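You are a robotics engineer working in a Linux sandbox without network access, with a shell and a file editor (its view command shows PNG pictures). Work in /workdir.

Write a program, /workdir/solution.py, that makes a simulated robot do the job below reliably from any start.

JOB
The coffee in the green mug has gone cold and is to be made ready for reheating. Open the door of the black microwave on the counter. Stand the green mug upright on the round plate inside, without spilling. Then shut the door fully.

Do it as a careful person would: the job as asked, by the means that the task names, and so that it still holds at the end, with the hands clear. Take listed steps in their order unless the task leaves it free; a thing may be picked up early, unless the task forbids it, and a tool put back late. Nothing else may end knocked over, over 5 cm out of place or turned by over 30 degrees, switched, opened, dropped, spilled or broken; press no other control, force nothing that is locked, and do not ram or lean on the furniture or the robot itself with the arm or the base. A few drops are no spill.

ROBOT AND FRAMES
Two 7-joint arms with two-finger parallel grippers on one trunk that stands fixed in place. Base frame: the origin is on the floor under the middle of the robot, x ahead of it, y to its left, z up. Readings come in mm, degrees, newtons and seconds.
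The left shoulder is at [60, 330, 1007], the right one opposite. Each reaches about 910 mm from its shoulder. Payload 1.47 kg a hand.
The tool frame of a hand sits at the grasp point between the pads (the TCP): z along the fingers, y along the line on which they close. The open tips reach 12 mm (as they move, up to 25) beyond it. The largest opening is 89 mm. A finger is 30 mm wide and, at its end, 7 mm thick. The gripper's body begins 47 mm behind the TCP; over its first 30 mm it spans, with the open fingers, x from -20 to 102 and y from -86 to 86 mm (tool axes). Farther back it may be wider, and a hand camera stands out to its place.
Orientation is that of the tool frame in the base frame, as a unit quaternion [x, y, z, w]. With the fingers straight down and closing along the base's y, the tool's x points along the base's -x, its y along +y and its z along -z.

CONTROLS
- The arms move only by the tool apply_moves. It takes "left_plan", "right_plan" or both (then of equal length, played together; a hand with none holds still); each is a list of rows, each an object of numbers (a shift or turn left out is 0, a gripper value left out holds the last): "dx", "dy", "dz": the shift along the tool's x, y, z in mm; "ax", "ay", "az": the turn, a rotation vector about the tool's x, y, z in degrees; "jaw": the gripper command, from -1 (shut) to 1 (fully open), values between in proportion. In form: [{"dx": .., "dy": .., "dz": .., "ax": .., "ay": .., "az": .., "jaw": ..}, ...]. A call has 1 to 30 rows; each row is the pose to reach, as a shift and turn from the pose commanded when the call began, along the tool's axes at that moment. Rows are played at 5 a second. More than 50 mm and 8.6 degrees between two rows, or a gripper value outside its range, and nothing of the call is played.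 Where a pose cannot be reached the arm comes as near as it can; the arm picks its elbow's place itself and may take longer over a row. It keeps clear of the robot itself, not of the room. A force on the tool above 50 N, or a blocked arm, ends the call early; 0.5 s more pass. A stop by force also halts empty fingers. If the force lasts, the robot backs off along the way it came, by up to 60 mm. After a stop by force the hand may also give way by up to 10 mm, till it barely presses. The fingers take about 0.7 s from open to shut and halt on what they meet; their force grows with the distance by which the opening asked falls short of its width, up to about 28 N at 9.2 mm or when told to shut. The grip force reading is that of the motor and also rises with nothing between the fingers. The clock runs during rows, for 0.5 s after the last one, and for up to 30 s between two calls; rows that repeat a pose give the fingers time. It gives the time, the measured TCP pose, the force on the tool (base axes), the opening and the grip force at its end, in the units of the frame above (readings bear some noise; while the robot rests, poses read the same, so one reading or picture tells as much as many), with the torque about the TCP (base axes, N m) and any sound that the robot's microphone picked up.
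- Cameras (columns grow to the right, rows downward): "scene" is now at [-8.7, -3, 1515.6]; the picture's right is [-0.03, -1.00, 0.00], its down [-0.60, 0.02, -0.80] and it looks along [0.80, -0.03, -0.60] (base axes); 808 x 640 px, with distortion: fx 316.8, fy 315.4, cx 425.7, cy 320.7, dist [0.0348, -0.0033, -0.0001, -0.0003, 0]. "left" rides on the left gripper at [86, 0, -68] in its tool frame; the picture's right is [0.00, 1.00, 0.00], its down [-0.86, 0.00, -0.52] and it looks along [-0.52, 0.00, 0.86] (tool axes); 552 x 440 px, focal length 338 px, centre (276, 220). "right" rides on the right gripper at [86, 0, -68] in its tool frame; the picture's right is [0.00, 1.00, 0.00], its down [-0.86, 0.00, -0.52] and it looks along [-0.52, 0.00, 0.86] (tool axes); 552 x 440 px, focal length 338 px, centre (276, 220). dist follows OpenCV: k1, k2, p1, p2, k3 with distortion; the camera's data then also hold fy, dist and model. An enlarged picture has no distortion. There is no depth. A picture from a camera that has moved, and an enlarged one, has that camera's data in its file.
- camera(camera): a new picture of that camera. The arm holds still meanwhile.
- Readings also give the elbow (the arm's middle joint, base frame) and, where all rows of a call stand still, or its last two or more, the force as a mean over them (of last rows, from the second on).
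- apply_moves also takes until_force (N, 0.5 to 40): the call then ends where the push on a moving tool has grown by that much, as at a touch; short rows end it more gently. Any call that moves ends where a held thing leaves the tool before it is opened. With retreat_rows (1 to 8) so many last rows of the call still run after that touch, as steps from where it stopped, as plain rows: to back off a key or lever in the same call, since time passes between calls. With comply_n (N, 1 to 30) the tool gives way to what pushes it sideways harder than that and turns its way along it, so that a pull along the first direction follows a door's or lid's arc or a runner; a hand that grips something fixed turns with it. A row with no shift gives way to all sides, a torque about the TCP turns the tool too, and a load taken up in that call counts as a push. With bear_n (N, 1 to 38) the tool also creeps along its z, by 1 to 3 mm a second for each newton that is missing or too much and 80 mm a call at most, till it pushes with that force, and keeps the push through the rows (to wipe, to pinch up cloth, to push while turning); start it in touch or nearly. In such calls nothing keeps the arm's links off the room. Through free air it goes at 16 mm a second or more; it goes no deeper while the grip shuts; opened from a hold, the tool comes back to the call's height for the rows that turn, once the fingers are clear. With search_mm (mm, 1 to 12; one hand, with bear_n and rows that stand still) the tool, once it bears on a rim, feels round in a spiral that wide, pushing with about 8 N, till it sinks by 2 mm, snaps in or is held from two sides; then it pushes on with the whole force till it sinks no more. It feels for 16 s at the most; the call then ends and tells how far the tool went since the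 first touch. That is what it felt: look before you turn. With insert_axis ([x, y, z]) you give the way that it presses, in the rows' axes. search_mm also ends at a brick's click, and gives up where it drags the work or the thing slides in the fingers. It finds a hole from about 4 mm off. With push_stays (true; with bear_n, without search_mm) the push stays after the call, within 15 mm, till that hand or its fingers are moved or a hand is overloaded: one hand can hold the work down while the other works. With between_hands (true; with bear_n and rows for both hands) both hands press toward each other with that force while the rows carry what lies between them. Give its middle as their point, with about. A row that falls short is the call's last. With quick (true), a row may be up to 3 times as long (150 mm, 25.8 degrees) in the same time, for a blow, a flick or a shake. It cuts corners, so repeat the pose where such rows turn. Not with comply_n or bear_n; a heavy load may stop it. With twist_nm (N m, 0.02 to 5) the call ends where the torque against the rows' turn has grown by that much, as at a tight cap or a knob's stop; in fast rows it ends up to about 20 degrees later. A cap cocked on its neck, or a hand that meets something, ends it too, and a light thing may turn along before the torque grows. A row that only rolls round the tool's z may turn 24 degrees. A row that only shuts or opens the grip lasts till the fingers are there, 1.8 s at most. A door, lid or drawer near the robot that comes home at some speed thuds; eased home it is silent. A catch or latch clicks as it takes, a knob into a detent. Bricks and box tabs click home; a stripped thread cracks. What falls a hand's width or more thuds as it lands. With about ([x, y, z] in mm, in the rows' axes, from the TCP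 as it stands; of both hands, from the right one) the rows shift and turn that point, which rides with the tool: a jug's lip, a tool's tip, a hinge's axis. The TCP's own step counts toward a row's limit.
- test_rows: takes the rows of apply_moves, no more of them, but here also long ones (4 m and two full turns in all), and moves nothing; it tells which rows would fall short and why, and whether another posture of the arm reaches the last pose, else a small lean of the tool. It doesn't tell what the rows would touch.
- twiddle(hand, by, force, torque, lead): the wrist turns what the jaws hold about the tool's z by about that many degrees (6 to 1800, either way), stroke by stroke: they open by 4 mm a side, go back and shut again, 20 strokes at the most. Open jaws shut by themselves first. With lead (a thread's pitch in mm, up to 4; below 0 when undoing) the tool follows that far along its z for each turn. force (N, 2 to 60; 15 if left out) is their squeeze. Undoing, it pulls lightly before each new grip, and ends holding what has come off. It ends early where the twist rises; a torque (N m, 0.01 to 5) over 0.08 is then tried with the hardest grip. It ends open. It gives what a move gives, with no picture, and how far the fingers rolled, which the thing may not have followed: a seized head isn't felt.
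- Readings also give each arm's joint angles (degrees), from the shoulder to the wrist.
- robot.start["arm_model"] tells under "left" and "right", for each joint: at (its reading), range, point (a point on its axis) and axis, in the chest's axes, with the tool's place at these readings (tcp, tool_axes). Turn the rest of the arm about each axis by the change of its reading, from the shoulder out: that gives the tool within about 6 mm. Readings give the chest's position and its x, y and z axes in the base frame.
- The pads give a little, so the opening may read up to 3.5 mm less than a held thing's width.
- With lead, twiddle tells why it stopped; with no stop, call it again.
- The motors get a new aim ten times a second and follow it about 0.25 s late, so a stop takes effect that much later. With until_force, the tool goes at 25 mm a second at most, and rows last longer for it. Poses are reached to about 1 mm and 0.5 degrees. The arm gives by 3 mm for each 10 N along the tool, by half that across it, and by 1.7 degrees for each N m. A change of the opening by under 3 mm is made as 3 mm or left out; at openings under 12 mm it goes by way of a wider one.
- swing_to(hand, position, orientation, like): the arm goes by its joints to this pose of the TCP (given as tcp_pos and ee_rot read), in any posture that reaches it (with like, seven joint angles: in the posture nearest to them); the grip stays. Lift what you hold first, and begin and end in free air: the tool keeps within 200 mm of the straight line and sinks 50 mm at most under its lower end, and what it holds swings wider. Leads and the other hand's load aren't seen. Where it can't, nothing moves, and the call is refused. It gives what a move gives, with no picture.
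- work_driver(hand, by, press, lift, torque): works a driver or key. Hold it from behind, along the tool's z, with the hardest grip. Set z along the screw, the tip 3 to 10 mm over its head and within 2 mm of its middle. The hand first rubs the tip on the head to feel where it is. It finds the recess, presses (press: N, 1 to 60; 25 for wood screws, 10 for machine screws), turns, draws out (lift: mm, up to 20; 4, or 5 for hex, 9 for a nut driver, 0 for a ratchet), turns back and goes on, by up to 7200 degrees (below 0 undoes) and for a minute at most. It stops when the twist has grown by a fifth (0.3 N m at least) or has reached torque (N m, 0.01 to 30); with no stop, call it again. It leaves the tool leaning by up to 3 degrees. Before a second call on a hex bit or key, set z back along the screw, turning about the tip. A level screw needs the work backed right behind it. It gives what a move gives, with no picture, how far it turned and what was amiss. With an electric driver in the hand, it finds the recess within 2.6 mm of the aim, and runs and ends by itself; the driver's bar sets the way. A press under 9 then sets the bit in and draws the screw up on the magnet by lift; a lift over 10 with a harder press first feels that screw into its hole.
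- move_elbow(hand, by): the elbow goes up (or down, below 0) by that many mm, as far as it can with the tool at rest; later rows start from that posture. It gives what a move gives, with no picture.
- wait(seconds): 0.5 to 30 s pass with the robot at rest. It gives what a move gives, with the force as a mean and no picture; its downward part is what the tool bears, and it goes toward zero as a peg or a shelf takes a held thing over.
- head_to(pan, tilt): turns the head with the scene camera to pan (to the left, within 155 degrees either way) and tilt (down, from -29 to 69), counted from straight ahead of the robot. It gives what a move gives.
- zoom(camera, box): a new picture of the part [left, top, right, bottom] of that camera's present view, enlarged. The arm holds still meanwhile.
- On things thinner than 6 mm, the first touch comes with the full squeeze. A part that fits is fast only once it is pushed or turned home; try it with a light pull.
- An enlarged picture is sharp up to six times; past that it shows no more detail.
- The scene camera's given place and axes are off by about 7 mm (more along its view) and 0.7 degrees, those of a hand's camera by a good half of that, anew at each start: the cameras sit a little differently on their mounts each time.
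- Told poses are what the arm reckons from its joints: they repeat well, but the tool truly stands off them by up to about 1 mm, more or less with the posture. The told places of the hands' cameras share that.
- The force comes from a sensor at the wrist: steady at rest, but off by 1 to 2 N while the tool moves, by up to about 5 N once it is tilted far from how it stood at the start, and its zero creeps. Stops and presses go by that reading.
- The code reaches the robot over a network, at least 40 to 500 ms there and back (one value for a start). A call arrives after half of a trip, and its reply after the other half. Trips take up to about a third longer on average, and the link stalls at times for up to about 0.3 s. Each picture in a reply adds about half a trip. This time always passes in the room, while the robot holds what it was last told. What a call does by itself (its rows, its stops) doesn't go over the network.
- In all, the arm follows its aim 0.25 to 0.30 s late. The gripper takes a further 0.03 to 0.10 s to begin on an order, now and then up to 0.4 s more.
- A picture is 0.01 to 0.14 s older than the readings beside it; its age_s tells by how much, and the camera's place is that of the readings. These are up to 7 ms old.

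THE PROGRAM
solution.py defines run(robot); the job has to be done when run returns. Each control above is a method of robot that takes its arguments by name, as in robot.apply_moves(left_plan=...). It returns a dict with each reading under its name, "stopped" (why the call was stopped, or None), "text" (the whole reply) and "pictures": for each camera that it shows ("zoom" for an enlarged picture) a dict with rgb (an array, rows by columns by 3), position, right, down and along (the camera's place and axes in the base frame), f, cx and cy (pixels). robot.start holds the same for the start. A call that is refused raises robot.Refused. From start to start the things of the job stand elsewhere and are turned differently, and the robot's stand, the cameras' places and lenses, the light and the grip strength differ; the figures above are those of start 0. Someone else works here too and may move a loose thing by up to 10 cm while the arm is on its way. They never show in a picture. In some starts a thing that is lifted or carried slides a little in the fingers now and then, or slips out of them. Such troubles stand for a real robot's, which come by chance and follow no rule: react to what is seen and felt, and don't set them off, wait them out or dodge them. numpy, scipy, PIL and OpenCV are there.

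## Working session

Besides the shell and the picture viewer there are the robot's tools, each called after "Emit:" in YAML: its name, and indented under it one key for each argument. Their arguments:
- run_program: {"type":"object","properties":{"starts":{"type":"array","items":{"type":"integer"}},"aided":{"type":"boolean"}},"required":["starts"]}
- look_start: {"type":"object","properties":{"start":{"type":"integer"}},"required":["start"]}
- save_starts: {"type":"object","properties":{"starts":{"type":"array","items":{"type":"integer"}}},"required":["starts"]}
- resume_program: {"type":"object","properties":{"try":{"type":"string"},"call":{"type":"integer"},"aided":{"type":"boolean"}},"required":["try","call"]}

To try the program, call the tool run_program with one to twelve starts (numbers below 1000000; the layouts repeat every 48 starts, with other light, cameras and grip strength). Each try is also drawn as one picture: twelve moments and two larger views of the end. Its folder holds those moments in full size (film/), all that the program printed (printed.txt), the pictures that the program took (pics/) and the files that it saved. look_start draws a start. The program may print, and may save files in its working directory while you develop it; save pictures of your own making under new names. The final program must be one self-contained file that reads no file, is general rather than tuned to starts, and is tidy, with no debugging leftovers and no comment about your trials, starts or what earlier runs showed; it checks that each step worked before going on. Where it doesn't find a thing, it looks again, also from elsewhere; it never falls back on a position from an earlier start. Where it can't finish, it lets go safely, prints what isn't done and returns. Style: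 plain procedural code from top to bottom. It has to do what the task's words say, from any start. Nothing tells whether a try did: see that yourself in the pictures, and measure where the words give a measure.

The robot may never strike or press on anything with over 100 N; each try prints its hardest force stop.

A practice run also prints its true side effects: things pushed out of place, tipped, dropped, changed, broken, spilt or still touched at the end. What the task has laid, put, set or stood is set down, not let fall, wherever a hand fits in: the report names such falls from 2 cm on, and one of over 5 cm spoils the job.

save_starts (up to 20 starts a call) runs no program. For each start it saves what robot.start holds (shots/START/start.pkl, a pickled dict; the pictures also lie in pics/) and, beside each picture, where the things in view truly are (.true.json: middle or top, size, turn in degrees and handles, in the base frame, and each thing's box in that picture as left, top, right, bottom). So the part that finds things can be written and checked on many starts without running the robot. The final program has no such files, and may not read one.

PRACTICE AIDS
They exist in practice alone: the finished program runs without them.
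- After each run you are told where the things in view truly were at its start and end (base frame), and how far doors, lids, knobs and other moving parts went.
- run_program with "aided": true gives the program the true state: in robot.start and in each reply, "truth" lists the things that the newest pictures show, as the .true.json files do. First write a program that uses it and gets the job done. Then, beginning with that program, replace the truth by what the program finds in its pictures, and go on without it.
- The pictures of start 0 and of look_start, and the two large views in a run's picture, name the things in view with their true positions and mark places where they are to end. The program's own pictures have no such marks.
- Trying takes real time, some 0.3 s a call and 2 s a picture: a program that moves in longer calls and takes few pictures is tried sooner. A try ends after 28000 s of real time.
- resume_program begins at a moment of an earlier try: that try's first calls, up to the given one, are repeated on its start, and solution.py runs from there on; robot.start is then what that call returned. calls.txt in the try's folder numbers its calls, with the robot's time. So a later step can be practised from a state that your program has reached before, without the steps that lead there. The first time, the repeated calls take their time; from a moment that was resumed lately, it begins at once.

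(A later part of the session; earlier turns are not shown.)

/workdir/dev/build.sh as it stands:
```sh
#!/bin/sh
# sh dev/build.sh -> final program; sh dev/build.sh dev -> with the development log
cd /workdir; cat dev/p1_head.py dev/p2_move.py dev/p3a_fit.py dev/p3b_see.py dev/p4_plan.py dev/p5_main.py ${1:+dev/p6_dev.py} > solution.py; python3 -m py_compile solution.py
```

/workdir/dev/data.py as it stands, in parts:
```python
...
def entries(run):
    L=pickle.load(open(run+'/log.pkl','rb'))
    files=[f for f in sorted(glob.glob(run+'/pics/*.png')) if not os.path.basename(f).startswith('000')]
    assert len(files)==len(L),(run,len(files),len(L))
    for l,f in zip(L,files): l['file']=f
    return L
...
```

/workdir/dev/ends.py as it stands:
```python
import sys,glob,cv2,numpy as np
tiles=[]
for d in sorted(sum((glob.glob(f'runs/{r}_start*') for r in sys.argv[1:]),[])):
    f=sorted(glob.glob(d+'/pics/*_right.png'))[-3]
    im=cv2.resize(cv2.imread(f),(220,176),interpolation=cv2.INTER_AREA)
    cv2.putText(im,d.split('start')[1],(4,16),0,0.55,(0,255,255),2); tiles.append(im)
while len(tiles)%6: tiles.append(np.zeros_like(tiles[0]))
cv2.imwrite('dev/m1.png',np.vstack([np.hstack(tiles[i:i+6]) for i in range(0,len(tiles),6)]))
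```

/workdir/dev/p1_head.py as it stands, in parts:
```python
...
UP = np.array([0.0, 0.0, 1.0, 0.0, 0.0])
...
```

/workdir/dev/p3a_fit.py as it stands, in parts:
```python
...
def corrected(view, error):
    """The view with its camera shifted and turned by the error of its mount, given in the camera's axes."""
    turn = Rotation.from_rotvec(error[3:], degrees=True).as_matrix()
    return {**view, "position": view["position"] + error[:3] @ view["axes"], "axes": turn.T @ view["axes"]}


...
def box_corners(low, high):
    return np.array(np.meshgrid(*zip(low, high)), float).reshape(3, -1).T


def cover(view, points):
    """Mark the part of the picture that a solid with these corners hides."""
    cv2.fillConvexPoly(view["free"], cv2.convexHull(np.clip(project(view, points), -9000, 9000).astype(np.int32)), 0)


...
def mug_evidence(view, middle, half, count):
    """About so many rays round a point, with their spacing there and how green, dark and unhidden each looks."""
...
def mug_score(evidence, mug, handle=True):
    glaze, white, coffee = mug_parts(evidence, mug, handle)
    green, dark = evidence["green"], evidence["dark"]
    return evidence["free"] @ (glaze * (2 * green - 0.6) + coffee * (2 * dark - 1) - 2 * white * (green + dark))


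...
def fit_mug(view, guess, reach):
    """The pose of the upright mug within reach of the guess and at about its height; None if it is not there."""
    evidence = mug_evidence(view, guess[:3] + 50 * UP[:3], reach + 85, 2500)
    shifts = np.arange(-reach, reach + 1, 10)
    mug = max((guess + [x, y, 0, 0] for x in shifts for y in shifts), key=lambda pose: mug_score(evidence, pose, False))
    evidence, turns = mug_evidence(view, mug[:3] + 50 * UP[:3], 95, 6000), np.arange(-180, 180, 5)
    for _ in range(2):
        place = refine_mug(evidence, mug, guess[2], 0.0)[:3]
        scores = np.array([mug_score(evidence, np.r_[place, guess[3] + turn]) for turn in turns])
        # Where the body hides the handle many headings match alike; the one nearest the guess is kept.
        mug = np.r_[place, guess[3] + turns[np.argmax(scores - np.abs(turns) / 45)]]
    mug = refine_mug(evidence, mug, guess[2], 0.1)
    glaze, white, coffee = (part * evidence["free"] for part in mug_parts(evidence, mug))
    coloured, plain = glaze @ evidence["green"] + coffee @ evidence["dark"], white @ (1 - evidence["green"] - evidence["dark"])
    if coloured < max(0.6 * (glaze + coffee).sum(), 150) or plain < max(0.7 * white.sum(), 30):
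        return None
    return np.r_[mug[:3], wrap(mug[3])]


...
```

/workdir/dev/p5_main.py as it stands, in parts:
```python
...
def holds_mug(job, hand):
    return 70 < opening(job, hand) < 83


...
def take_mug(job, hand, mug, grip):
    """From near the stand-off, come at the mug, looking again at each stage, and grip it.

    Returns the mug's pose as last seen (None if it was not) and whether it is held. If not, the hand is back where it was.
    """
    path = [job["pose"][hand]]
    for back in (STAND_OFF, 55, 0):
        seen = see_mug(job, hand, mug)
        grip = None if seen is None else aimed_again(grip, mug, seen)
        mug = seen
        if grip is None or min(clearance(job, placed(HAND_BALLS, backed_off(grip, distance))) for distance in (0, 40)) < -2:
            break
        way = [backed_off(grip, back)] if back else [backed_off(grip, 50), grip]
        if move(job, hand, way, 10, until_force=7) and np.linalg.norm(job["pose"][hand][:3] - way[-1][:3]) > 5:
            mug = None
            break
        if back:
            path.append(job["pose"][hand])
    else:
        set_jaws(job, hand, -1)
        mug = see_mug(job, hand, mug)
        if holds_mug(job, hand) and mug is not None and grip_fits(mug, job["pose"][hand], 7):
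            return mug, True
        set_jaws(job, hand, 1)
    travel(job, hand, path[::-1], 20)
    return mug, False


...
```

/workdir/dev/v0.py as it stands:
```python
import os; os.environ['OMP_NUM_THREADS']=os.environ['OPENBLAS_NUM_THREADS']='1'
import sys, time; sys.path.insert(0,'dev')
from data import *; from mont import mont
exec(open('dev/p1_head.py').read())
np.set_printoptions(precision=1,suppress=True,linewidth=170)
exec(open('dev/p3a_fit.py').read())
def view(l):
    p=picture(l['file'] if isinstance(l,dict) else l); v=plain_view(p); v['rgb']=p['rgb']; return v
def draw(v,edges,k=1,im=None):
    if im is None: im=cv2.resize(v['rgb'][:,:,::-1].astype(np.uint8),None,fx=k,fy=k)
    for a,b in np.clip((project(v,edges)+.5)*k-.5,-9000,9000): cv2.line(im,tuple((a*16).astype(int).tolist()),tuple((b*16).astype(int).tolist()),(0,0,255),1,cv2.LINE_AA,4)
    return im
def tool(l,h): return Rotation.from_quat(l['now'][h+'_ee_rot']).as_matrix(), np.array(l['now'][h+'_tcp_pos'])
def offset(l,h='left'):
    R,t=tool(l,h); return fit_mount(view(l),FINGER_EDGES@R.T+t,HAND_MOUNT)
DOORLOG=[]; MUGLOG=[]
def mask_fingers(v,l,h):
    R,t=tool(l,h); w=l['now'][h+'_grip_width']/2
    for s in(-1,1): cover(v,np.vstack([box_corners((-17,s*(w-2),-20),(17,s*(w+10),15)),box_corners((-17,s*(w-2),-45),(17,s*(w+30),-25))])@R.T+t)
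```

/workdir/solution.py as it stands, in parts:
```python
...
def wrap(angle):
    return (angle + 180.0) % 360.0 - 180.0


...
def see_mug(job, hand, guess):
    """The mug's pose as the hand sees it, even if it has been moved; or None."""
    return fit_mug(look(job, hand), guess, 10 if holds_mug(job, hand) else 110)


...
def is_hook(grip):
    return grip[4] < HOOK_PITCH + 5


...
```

View /workdir/dev/m1.png

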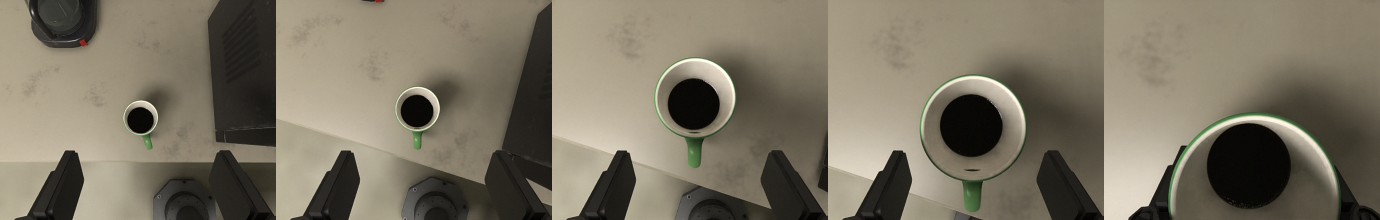

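```bash
cd /workdir; cat > dev/t12.py <<'E'
exec(open('dev/v0.py').read())
import glob
def hand_view(f,w):
    v=view(f); A=v['axes']
    B=np.array([[0,1,0],[-0.857,0,-0.515],[-0.515,0,0.857]]); R=A.T@B; t=v['position']-R@[86,0,-68]
    fin=np.vstack([box_corners((-17,w/2-2,-20),(17,w/2+10,15)),box_corners((-17,w/2-2,-45),(17,w/2+30,-25))])
    for m in(-1,1): cover(v,(fin*[1,m,1])@R.T+t)
    return v
if __name__=='__main__':
  for f in ('041','045'):
    v=hand_view(f'runs/031_start2047/pics/{f}_left.png',77 if f=='045' else 89)
    m=fit_mug(v,np.array([592,329,900,-163.]),10); print(f,m)
    ev=mug_evidence(v,m[:3]+50*UP[:3],95,6000); T=np.arange(-180,180,15)
    s=np.array([mug_score(ev,np.r_[m[:3],-163+t]) for t in T]); print(dict(zip(T.tolist(),(s-s[12]).round().astype(int).tolist())))
E
python3 dev/t12.py; sed -n '27,70p' runs/031_start2048/calls.txt | awk '{printf "%s:%s ",$1,substr($4,1,3)}'
```

```text
041 [ 588.4  321.2  899.3 -162.5]
{-180: -102, -165: -102, -150: -102, -135: -103, -120: -103, -105: -104, -90: -104, -75: -92, -60: -95, -45: -107, -30: -107, -15: -105, 0: 0, 15: -103, 30: -105, 45: -95, 60: -77, 75: -74, 90: -102, 105: -102, 120: -102, 135: -102, 150: -102, 165: -102}
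045 [ 589.   320.8  900.2 -163. ]
{-180: -66, -165: -64, -150: -78, -135: -92, -120: -72, -105: -20, -90: 1, -75: 1, -60: 0, -45: 0, -30: 0, -15: 0, 0: 0, 15: 0, 30: 0, 45: 0, 60: 0, 75: 0, 90: -1, 105: -54, 120: -86, 135: -94, 150: -91, 165: -81}
27:cam 28:app 29:app 30:cam 31:app 32:cam 33:app 34:cam 35:app 36:app 37:cam 38:app 39:app 40:app 41:app 42:cam 43:app 44:app 45:app 46:cam 47:app 48:cam 49:app 50:cam 51:app 52:app 53:cam 54:app 55:app 56:app 57:app 58:app 59:app 60:app 61:app 62:cam 63:app 64:swi 65:app 66:cam 67:app 68:cam 69:app 70:cam 
```

```bash
cd /workdir; cp solution.py dev/final_e86ad373.py; python3 - <<'E'
def sub(f,a,b):
    f='dev/'+f; s=open(f).read(); assert s.count(a)==1,(f,a,s.count(a)); open(f,'w').write(s.replace(a,b))
sub('p5_main.py','''        mug = see_mug(job, hand, mug)
        if holds_mug(job, hand) and mug is not None''','''        # From so near, only a level hand has the handle in view.
        seen = see_mug(job, hand, mug)
        mug = seen if seen is None or is_hook(grip) else np.r_[seen[:3], mug[3]]
        if holds_mug(job, hand) and mug is not None''')
sub('p3a_fit.py','''        # Where the body hides the handle many headings match alike; the one nearest the guess is kept.
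        mug = np.r_[place, guess[3] + turns[np.argmax(scores - np.abs(turns) / 45)]]
''','''        # Where the handle is hidden many headings match alike, so one far from the guess has to match clearly better.
        mug = np.r_[place, guess[3] + turns[np.argmax(scores - np.abs(turns) / 45 - 8 * (np.abs(turns) > 30))]]
''')
E
sh dev/build.sh; md5sum solution.py
cat > dev/t13.py <<'E'
import sys; sys.argv=['x']
src=open('dev/t12.py').read().split("if __name__")[0]; exec(src)
old={}; exec(open('dev/final_e86ad373.py').read(),old)
n=0
for run in sorted(glob.glob('runs/026_*'))+['runs/029_start1035']:
    for l in entries(run):
        if 'guess' not in l or (l['camera']=='right' and n%3): n+=0; continue
        if l['camera']=='right': continue
        v=corrected(view(l),l['mount'][l['camera']])
        if l['camera']!='scene': mask_fingers(v,l,l['camera'])
        a,b=old['fit_mug'](v,l['guess'],30),fit_mug(v,l['guess'],30); n+=1
        if (a is None)!=(b is None) or (a is not None and np.abs(np.r_[(a-b)[:3],wrap(a[3]-b[3])]).max()>1): print(l['file'][5:],l['guess'],a,b)
print(n,'views compared')
E
timeout 500 python3 dev/t13.py
```

```text
df72cf05be1f3740847f7a7ffd359542  solution.py
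127 views compared
```

Emit:
run_program:
  starts: [2047,3055,3056,3037,3044,3053,3071,3054,3061,3066,3040,3029]

```text
start 2047: the program ran to its end; ended at 274 s after 142 calls; force stops 0; side effects: none; picture: runs/033_start2047/film.png
truly, at the start (base frame, mm): microwave door middle [548.0, -44.0, 1041.0], turned to 0.0 degrees (shut 0.0, open 100.0); mug middle [574.0, 323.0, 947.0], turned -163.0 degrees; microwave plate top [713.0, -52.0, 952.0], turned -90.0 degrees; microwave power dial middle [520.0, -273.0, 1094.0], turned to 180.0 degrees (shut 0.0, open 180.0); microwave timer dial middle [520.0, -273.0, 997.0], turned to 0.0 degrees (shut 0.0, open 300.0); microwave turntable middle [713.0, -52.0, 948.0], turned to 0.0 degrees (shut 0.0, open 90.0)
truly, at the end (base frame, mm): microwave door middle [548.0, -44.0, 1041.0], turned to 0.0 degrees (shut 0.0, open 100.0); mug middle [707.0, -33.0, 999.0], turned 101.0 degrees; microwave power dial middle [520.0, -273.0, 1094.0], turned to 180.0 degrees (shut 0.0, open 180.0); microwave timer dial middle [520.0, -273.0, 997.0], turned to 0.0 degrees (shut 0.0, open 300.0); coffee machine switch middle [815.0, 492.0, 918.0], turned to -7.0 degrees (shut -7.0, open 7.0); coffee machine lid middle [938.0, 551.0, 1206.0], turned to -0.0 degrees (shut 0.0, open 100.0); coffee jug middle [872.0, 550.0, 1006.0], turned 180.0 degrees
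truly, parts that move: microwave door turns from 0 (shut) to 100 (open) degrees: 0 at the start, 0 to 85.5 on the way, 0 at the end; microwave power dial turns from 0 (shut) to 180 (open) degrees: 180 at the start, 180 to 180 on the way, 180 at the end; microwave timer dial turns from 0 (shut) to 300 (open) degrees: 0 at the start, 0 to 0 on the way, 0 at the end; microwave turntable turns from 0 (shut) to 90 (open) degrees: 0 at the start, 0 to 0 on the way, 0 at the end; coffee machine switch turns from -7 (shut) to 7 (open) degrees: -7 at the start, -7 to -7 on the way, -7 at the end; coffee machine lid turns from 0 (shut) to 100 (open) degrees: -0 at the start, -0 to -0 on the way, -0 at the end
Done: the mug stands on the plate and the door is shut.

start 3055: the program ran to its end; ended at 257 s after 140 calls; force stops 0; side effects: none; picture: runs/033_start3055/film.png
truly, at the start (base frame, mm): microwave door middle [548.0, -44.0, 1041.0], turned to 0.0 degrees (shut 0.0, open 100.0); mug middle [574.0, 323.0, 947.0], turned -163.0 degrees; microwave power dial middle [520.0, -274.0, 1094.0], turned to 180.0 degrees (shut 0.0, open 180.0); microwave timer dial middle [520.0, -274.0, 997.0], turned to 0.0 degrees (shut 0.0, open 300.0)
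truly, at the end (base frame, mm): microwave door middle [548.0, -44.0, 1041.0], turned to -0.0 degrees (shut 0.0, open 100.0); mug middle [708.0, -36.0, 999.0], turned 99.0 degrees; microwave power dial middle [520.0, -274.0, 1094.0], turned to 180.0 degrees (shut 0.0, open 180.0); microwave timer dial middle [520.0, -274.0, 997.0], turned to 0.0 degrees (shut 0.0, open 300.0); coffee machine switch middle [815.0, 492.0, 918.0], turned to -7.0 degrees (shut -7.0, open 7.0); coffee machine lid middle [938.0, 550.0, 1206.0], turned to -0.0 degrees (shut 0.0, open 100.0); coffee jug middle [872.0, 550.0, 1006.0], turned 180.0 degrees
truly, parts that move: microwave door turns from 0 (shut) to 100 (open) degrees: 0 at the start, 0 to 85.7 on the way, -0 at the end; microwave power dial turns from 0 (shut) to 180 (open) degrees: 180 at the start, 180 to 180 on the way, 180 at the end; microwave timer dial turns from 0 (shut) to 300 (open) degrees: 0 at the start, 0 to 0 on the way, 0 at the end; coffee machine switch turns from -7 (shut) to 7 (open) degrees: -7 at the start, -7 to -7 on the way, -7 at the end; microwave turntable turns from 0 (shut) to 90 (open) degrees: 0 at the start, 0 to 0 on the way, -0 at the end; coffee machine lid turns from 0 (shut) to 100 (open) degrees: -0 at the start, -0 to -0 on the way, -0 at the end
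Done: the mug stands on the plate and the door is shut.

start 3056: the program ran to its end; ended at 243 s after 141 calls; force stops 0; side effects: none; picture: runs/033_start3056/film.png
truly, at the start (base frame, mm): microwave door middle [598.0, -44.0, 1041.0], turned to 0.0 degrees (shut 0.0, open 100.0); mug middle [691.0, 273.0, 947.0], turned 120.0 degrees; microwave power dial middle [570.0, -274.0, 1094.0], turned to 180.0 degrees (shut 0.0, open 180.0); microwave timer dial middle [570.0, -274.0, 997.0], turned to 0.0 degrees (shut 0.0, open 300.0)
truly, at the end (base frame, mm): microwave door middle [598.0, -44.0, 1041.0], turned to -0.0 degrees (shut 0.0, open 100.0); mug middle [751.0, -35.0, 999.0], turned 102.0 degrees; microwave power dial middle [570.0, -274.0, 1094.0], turned to 180.0 degrees (shut 0.0, open 180.0); microwave timer dial middle [570.0, -274.0, 997.0], turned to 0.0 degrees (shut 0.0, open 300.0)
truly, parts that move: microwave door turns from 0 (shut) to 100 (open) degrees: 0 at the start, 0 to 85.1 on the way, -0 at the end; microwave power dial turns from 0 (shut) to 180 (open) degrees: 180 at the start, 180 to 180 on the way, 180 at the end; microwave timer dial turns from 0 (shut) to 300 (open) degrees: 0 at the start, 0 to 0 on the way, 0 at the end; coffee machine switch turns from -7 (shut) to 7 (open) degrees: -7 at the start, -7 to -7 on the way, -7 at the end; coffee machine lid turns from 0 (shut) to 100 (open) degrees: -0 at the start, -0 to -0 on the way, -0 at the end; microwave turntable turns from 0 (shut) to 90 (open) degrees: 0 at the start, 0 to 0.1 on the way, 0.1 at the end
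Done: the mug stands on the plate and the door is shut.

start 3037: the program ran to its end; ended at 252 s after 142 calls; force stops 0; side effects: none; picture: runs/033_start3037/film.png
truly, at the start (base frame, mm): microwave door middle [548.0, -94.0, 1041.0], turned to 0.0 degrees (shut 0.0, open 100.0); mug middle [665.0, 290.0, 947.0], turned -157.0 degrees; microwave plate top [713.0, -103.0, 952.0], turned -90.0 degrees; microwave power dial middle [520.0, -324.0, 1094.0], turned to 180.0 degrees (shut 0.0, open 180.0); microwave timer dial middle [520.0, -324.0, 997.0], turned to 0.0 degrees (shut 0.0, open 300.0)
truly, at the end (base frame, mm): microwave door middle [548.0, -94.0, 1041.0], turned to 0.0 degrees (shut 0.0, open 100.0); mug middle [711.0, -85.0, 999.0], turned 100.0 degrees; microwave power dial middle [520.0, -324.0, 1094.0], turned to 180.0 degrees (shut 0.0, open 180.0); microwave timer dial middle [520.0, -324.0, 997.0], turned to 0.0 degrees (shut 0.0, open 300.0); coffee machine lid middle [938.0, 500.0, 1206.0], turned to -0.0 degrees (shut 0.0, open 100.0); coffee machine switch middle [815.0, 442.0, 918.0], turned to -7.0 degrees (shut -7.0, open 7.0); coffee jug middle [872.0, 500.0, 1006.0], turned 180.0 degrees
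truly, parts that move: microwave door turns from 0 (shut) to 100 (open) degrees: 0 at the start, 0 to 86.7 on the way, 0 at the end; microwave power dial turns from 0 (shut) to 180 (open) degrees: 180 at the start, 180 to 180 on the way, 180 at the end; microwave timer dial turns from 0 (shut) to 300 (open) degrees: 0 at the start, 0 to 0 on the way, 0 at the end; coffee machine lid turns from 0 (shut) to 100 (open) degrees: -0 at the start, -0 to -0 on the way, -0 at the end; coffee machine switch turns from -7 (shut) to 7 (open) degrees: -7 at the start, -7 to -7 on the way, -7 at the end; microwave turntable turns from 0 (shut) to 90 (open) degrees: 0 at the start, -0.1 to 0.3 on the way, 0.3 at the end
Done: the mug stands on the plate and the door is shut.

start 3044: the program ran to its end; ended at 258 s after 142 calls; force stops 0; side effects: none; picture: runs/033_start3044/film.png
truly, at the start (base frame, mm): microwave door middle [548.0, -44.0, 1041.0], turned to 0.0 degrees (shut 0.0, open 100.0); mug middle [636.0, 233.0, 947.0], turned 155.0 degrees; microwave power dial middle [520.0, -274.0, 1094.0], turned to 180.0 degrees (shut 0.0, open 180.0); microwave timer dial middle [520.0, -274.0, 997.0], turned to 0.0 degrees (shut 0.0, open 300.0)
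truly, at the end (base frame, mm): microwave door middle [548.0, -44.0, 1041.0], turned to 0.0 degrees (shut 0.0, open 100.0); mug middle [707.0, -35.0, 999.0], turned 102.0 degrees; microwave power dial middle [520.0, -274.0, 1094.0], turned to 180.0 degrees (shut 0.0, open 180.0); microwave timer dial middle [520.0, -274.0, 997.0], turned to 0.0 degrees (shut 0.0, open 300.0); coffee machine switch middle [815.0, 492.0, 918.0], turned to -7.0 degrees (shut -7.0, open 7.0); coffee machine lid middle [938.0, 550.0, 1206.0], turned to -0.0 degrees (shut 0.0, open 100.0); coffee jug middle [872.0, 550.0, 1006.0], turned 180.0 degrees
truly, parts that move: microwave door turns from 0 (shut) to 100 (open) degrees: 0 at the start, 0 to 85.9 on the way, 0 at the end; microwave power dial turns from 0 (shut) to 180 (open) degrees: 180 at the start, 180 to 180 on the way, 180 at the end; microwave timer dial turns from 0 (shut) to 300 (open) degrees: 0 at the start, 0 to 0 on the way, 0 at the end; microwave turntable turns from 0 (shut) to 90 (open) degrees: 0 at the start, 0 to 0 on the way, 0 at the end; coffee machine switch turns from -7 (shut) to 7 (open) degrees: -7 at the start, -7 to -7 on the way, -7 at the end; coffee machine lid turns from 0 (shut) to 100 (open) degrees: -0 at the start, -0 to -0 on the way, -0 at the end
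Done: the mug stands on the plate and the door is shut.

start 3053: the program ran to its end; ended at 279 s after 143 calls; force stops 0; side effects: none; picture: runs/033_start3053/film.png
truly, at the start (base frame, mm): microwave door middle [548.0, -94.0, 1041.0], turned to 0.0 degrees (shut 0.0, open 100.0); mug middle [574.0, 258.0, 947.0], turned -144.0 degrees; microwave plate top [713.0, -102.0, 952.0], turned -90.0 degrees; microwave power dial middle [520.0, -323.0, 1094.0], turned to 180.0 degrees (shut 0.0, open 180.0); microwave timer dial middle [520.0, -323.0, 997.0], turned to 0.0 degrees (shut 0.0, open 300.0)
truly, at the end (base frame, mm): microwave door middle [548.0, -94.0, 1041.0], turned to 0.0 degrees (shut 0.0, open 100.0); mug middle [713.0, -117.0, 999.0], turned -99.0 degrees; microwave power dial middle [520.0, -323.0, 1094.0], turned to 180.0 degrees (shut 0.0, open 180.0); microwave timer dial middle [520.0, -323.0, 997.0], turned to 0.0 degrees (shut 0.0, open 300.0); coffee machine lid middle [938.0, 501.0, 1206.0], turned to -0.0 degrees (shut 0.0, open 100.0); coffee machine switch middle [815.0, 442.0, 918.0], turned to -7.0 degrees (shut -7.0, open 7.0); coffee jug middle [872.0, 500.0, 1006.0], turned 180.0 degrees
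truly, parts that move: microwave door turns from 0 (shut) to 100 (open) degrees: 0 at the start, 0 to 87.3 on the way, 0 at the end; microwave power dial turns from 0 (shut) to 180 (open) degrees: 180 at the start, 180 to 180 on the way, 180 at the end; microwave timer dial turns from 0 (shut) to 300 (open) degrees: 0 at the start, 0 to 0 on the way, 0 at the end; coffee machine switch turns from -7 (shut) to 7 (open) degrees: -7 at the start, -7 to -7 on the way, -7 at the end; microwave turntable turns from 0 (shut) to 90 (open) degrees: 0 at the start, 0 to 0.1 on the way, 0.1 at the end; coffee machine lid turns from 0 (shut) to 100 (open) degrees: -0 at the start, -0 to -0 on the way, -0 at the end
Done: the mug stands on the plate and the door is shut.

start 3071: the program ran to its end; ended at 299 s after 141 calls; force stops 0; side effects: none; picture: runs/033_start3071/film.png
truly, at the start (base frame, mm): microwave door middle [598.0, -144.0, 1041.0], turned to 0.0 degrees (shut 0.0, open 100.0); mug middle [621.0, 330.0, 947.0], turned -179.0 degrees
truly, at the end (base frame, mm): microwave door middle [598.0, -144.0, 1041.0], turned to -0.0 degrees (shut 0.0, open 100.0); mug middle [760.0, -170.0, 999.0], turned -97.0 degrees; microwave power dial middle [570.0, -374.0, 1094.0], turned to 180.0 degrees (shut 0.0, open 180.0); microwave timer dial middle [570.0, -374.0, 997.0], turned to 0.0 degrees (shut 0.0, open 300.0)
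truly, parts that move: microwave door turns from 0 (shut) to 100 (open) degrees: 0 at the start, 0 to 85.7 on the way, -0 at the end; microwave timer dial turns from 0 (shut) to 300 (open) degrees: 0 at the start, 0 to 0 on the way, 0 at the end; microwave power dial turns from 0 (shut) to 180 (open) degrees: 180 at the start, 180 to 180 on the way, 180 at the end; coffee machine lid turns from 0 (shut) to 100 (open) degrees: -0 at the start, -0 to -0 on the way, -0 at the end; coffee machine switch turns from -7 (shut) to 7 (open) degrees: -7 at the start, -7 to -7 on the way, -7 at the end; microwave turntable turns from 0 (shut) to 90 (open) degrees: 0 at the start, 0 to 0.6 on the way, 0.6 at the end
Done: the mug stands on the plate and the door is shut.

start 3054: the program ran to its end; ended at 266 s after 142 calls; force stops 0; side effects: none; picture: runs/033_start3054/film.png
truly, at the start (base frame, mm): microwave door middle [548.0, -94.0, 1041.0], turned to 0.0 degrees (shut 0.0, open 100.0); mug middle [685.0, 227.0, 947.0], turned 166.0 degrees; microwave power dial middle [520.0, -323.0, 1094.0], turned to 180.0 degrees (shut 0.0, open 180.0); microwave timer dial middle [520.0, -323.0, 997.0], turned to 0.0 degrees (shut 0.0, open 300.0)
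truly, at the end (base frame, mm): microwave door middle [548.0, -94.0, 1041.0], turned to -0.0 degrees (shut 0.0, open 100.0); mug middle [710.0, -86.0, 999.0], turned 100.0 degrees; microwave plate top [713.0, -102.0, 952.0], turned -90.0 degrees; microwave power dial middle [520.0, -323.0, 1094.0], turned to 180.0 degrees (shut 0.0, open 180.0); microwave timer dial middle [520.0, -323.0, 997.0], turned to 0.0 degrees (shut 0.0, open 300.0); coffee machine lid middle [938.0, 501.0, 1206.0], turned to -0.0 degrees (shut 0.0, open 100.0); coffee machine switch middle [815.0, 442.0, 918.0], turned to -7.0 degrees (shut -7.0, open 7.0); coffee jug middle [872.0, 500.0, 1006.0], turned 180.0 degrees
truly, parts that move: microwave door turns from 0 (shut) to 100 (open) degrees: 0 at the start, 0 to 85.8 on the way, -0 at the end; microwave power dial turns from 0 (shut) to 180 (open) degrees: 180 at the start, 180 to 180 on the way, 180 at the end; microwave timer dial turns from 0 (shut) to 300 (open) degrees: 0 at the start, 0 to 0 on the way, 0 at the end; coffee machine lid turns from 0 (shut) to 100 (open) degrees: -0 at the start, -0 to -0 on the way, -0 at the end; coffee machine switch turns from -7 (shut) to 7 (open) degrees: -7 at the start, -7 to -7 on the way, -7 at the end; microwave turntable turns from 0 (shut) to 90 (open) degrees: 0 at the start, -0.1 to 0 on the way, -0 at the end
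Done: the mug stands on the plate and the door is shut.

start 3061: the program ran to its end; ended at 298 s after 142 calls; force stops 0; side effects: none; picture: runs/033_start3061/film.png
truly, at the start (base frame, mm): microwave door middle [598.0, -94.0, 1041.0], turned to 0.0 degrees (shut 0.0, open 100.0); mug middle [593.0, 146.0, 947.0], turned 122.0 degrees; microwave power dial middle [570.0, -324.0, 1094.0], turned to 180.0 degrees (shut 0.0, open 180.0); microwave timer dial middle [570.0, -324.0, 997.0], turned to 0.0 degrees (shut 0.0, open 300.0)
truly, at the end (base frame, mm): microwave door middle [598.0, -94.0, 1041.0], turned to -0.0 degrees (shut 0.0, open 100.0); mug middle [759.0, -121.0, 999.0], turned -98.0 degrees; microwave power dial middle [570.0, -324.0, 1094.0], turned to 180.0 degrees (shut 0.0, open 180.0); microwave timer dial middle [570.0, -324.0, 997.0], turned to 0.0 degrees (shut 0.0, open 300.0)
truly, parts that move: microwave door turns from 0 (shut) to 100 (open) degrees: 0 at the start, 0 to 85.9 on the way, -0 at the end; microwave power dial turns from 0 (shut) to 180 (open) degrees: 180 at the start, 180 to 180 on the way, 180 at the end; microwave timer dial turns from 0 (shut) to 300 (open) degrees: 0 at the start, 0 to 0 on the way, 0 at the end; microwave turntable turns from 0 (shut) to 90 (open) degrees: 0 at the start, 0 to 0.1 on the way, 0.1 at the end; coffee machine switch turns from -7 (shut) to 7 (open) degrees: -7 at the start, -7 to -7 on the way, -7 at the end; coffee machine lid turns from 0 (shut) to 100 (open) degrees: -0 at the start, -0 to -0 on the way, -0 at the end
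Done: the mug stands on the plate and the door is shut.

start 3066: the program ran to its end; ended at 278 s after 141 calls; force stops 0; side effects: none; picture: runs/033_start3066/film.png
truly, at the start (base frame, mm): microwave door middle [648.0, -94.0, 1041.0], turned to 0.0 degrees (shut 0.0, open 100.0); mug middle [699.0, 138.0, 947.0], turned 9.0 degrees; microwave plate top [813.0, -102.0, 952.0], turned -90.0 degrees; microwave power dial middle [620.0, -323.0, 1094.0], turned to 180.0 degrees (shut 0.0, open 180.0); microwave timer dial middle [620.0, -323.0, 997.0], turned to 0.0 degrees (shut 0.0, open 300.0)
truly, at the end (base frame, mm): microwave door middle [648.0, -94.0, 1041.0], turned to -0.0 degrees (shut 0.0, open 100.0); mug middle [806.0, -88.0, 999.0], turned 98.0 degrees; microwave power dial middle [620.0, -323.0, 1094.0], turned to 180.0 degrees (shut 0.0, open 180.0); microwave timer dial middle [620.0, -323.0, 997.0], turned to 0.0 degrees (shut 0.0, open 300.0)
truly, parts that move: microwave door turns from 0 (shut) to 100 (open) degrees: 0 at the start, 0 to 85.1 on the way, -0 at the end; microwave power dial turns from 0 (shut) to 180 (open) degrees: 180 at the start, 180 to 180 on the way, 180 at the end; microwave timer dial turns from 0 (shut) to 300 (open) degrees: 0 at the start, 0 to 0 on the way, 0 at the end; microwave turntable turns from 0 (shut) to 90 (open) degrees: 0 at the start, 0 to 0 on the way, -0 at the end; coffee machine switch turns from -7 (shut) to 7 (open) degrees: -7 at the start, -7 to -7 on the way, -7 at the end; coffee machine lid turns from 0 (shut) to 100 (open) degrees: -0 at the start, -0 to -0 on the way, -0 at the end
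Done: the mug stands on the plate and the door is shut.

start 3040: the program ran to its end; ended at 224 s after 124 calls; force stops 0; side effects: none; picture: runs/033_start3040/film.png
truly, at the start (base frame, mm): microwave door middle [598.0, -44.0, 1041.0], turned to 0.0 degrees (shut 0.0, open 100.0); mug middle [579.0, 634.0, 947.0], turned -110.0 degrees; microwave power dial middle [570.0, -273.0, 1094.0], turned to 180.0 degrees (shut 0.0, open 180.0); microwave timer dial middle [570.0, -273.0, 997.0], turned to 0.0 degrees (shut 0.0, open 300.0)
truly, at the end (base frame, mm): microwave door middle [598.0, -44.0, 1041.0], turned to 0.0 degrees (shut 0.0, open 100.0); mug middle [756.0, -74.0, 999.0], turned -105.0 degrees; microwave power dial middle [570.0, -273.0, 1094.0], turned to 180.0 degrees (shut 0.0, open 180.0); microwave timer dial middle [570.0, -273.0, 997.0], turned to 0.0 degrees (shut 0.0, open 300.0)
truly, parts that move: microwave door turns from 0 (shut) to 100 (open) degrees: 0 at the start, 0 to 85.6 on the way, 0 at the end; microwave power dial turns from 0 (shut) to 180 (open) degrees: 180 at the start, 180 to 180 on the way, 180 at the end; microwave timer dial turns from 0 (shut) to 300 (open) degrees: 0 at the start, 0 to 0 on the way, 0 at the end; coffee machine switch turns from -7 (shut) to 7 (open) degrees: -7 at the start, -7 to -7 on the way, -7 at the end; microwave turntable turns from 0 (shut) to 90 (open) degrees: 0 at the start, 0 to 0 on the way, -0 at the end
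Done: the mug stands on the plate and the door is shut.

start 3029: the program ran to its end; ended at 303 s after 140 calls; force stops 0; side effects: none; picture: runs/033_start3029/film.png
truly, at the start (base frame, mm): microwave door middle [698.0, -144.0, 1041.0], turned to 0.0 degrees (shut 0.0, open 100.0); mug middle [823.0, 94.0, 947.0], turned -41.0 degrees
truly, at the end (base frame, mm): microwave door middle [698.0, -144.0, 1041.0], turned to -0.0 degrees (shut 0.0, open 100.0); mug middle [858.0, -172.0, 999.0], turned -97.0 degrees; microwave power dial middle [670.0, -374.0, 1094.0], turned to 180.0 degrees (shut 0.0, open 180.0); microwave timer dial middle [670.0, -374.0, 997.0], turned to 0.0 degrees (shut 0.0, open 300.0)
truly, parts that move: microwave door turns from 0 (shut) to 100 (open) degrees: 0 at the start, 0 to 85.3 on the way, -0 at the end; microwave power dial turns from 0 (shut) to 180 (open) degrees: 180 at the start, 180 to 180 on the way, 180 at the end; microwave timer dial turns from 0 (shut) to 300 (open) degrees: 0 at the start, 0 to 0 on the way, 0 at the end; microwave turntable turns from 0 (shut) to 90 (open) degrees: 0 at the start, 0 to 0 on the way, -0 at the end; coffee machine switch turns from -7 (shut) to 7 (open) degrees: -7 at the start, -7 to -7 on the way, -7 at the end; coffee machine lid turns from 0 (shut) to 100 (open) degrees: -0 at the start, -0 to -0 on the way, -0 at the end
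Done: the mug stands on the plate and the door is shut.
```

```bash
cd /workdir; md5sum solution.py runs/033_start3029/solution.py; grep -n -i -E "pickle|open\(|truth|trial|debug|start [0-9]" solution.py; grep -c "print(" solution.py; python3 dev/ends.py 033
```

```text
df72cf05be1f3740847f7a7ffd359542  solution.py
df72cf05be1f3740847f7a7ffd359542  runs/033_start3029/solution.py
4
```

View /workdir/dev/m1.png

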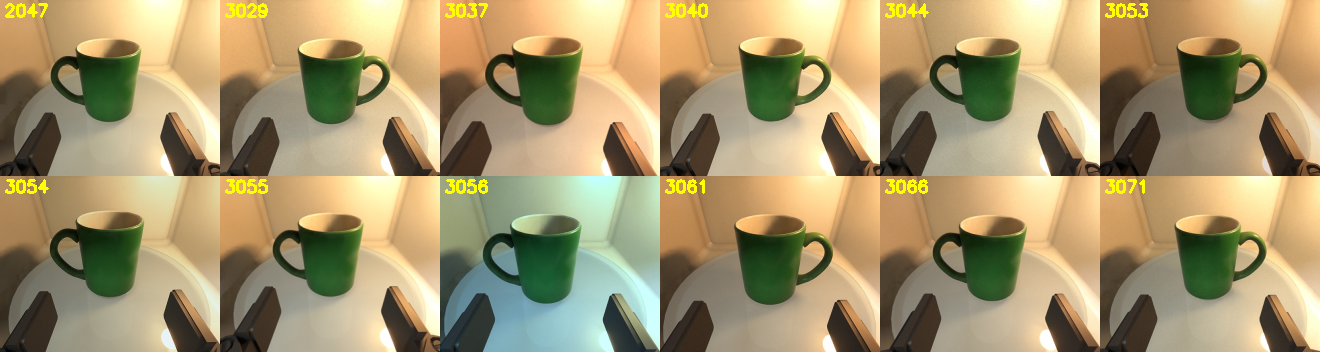

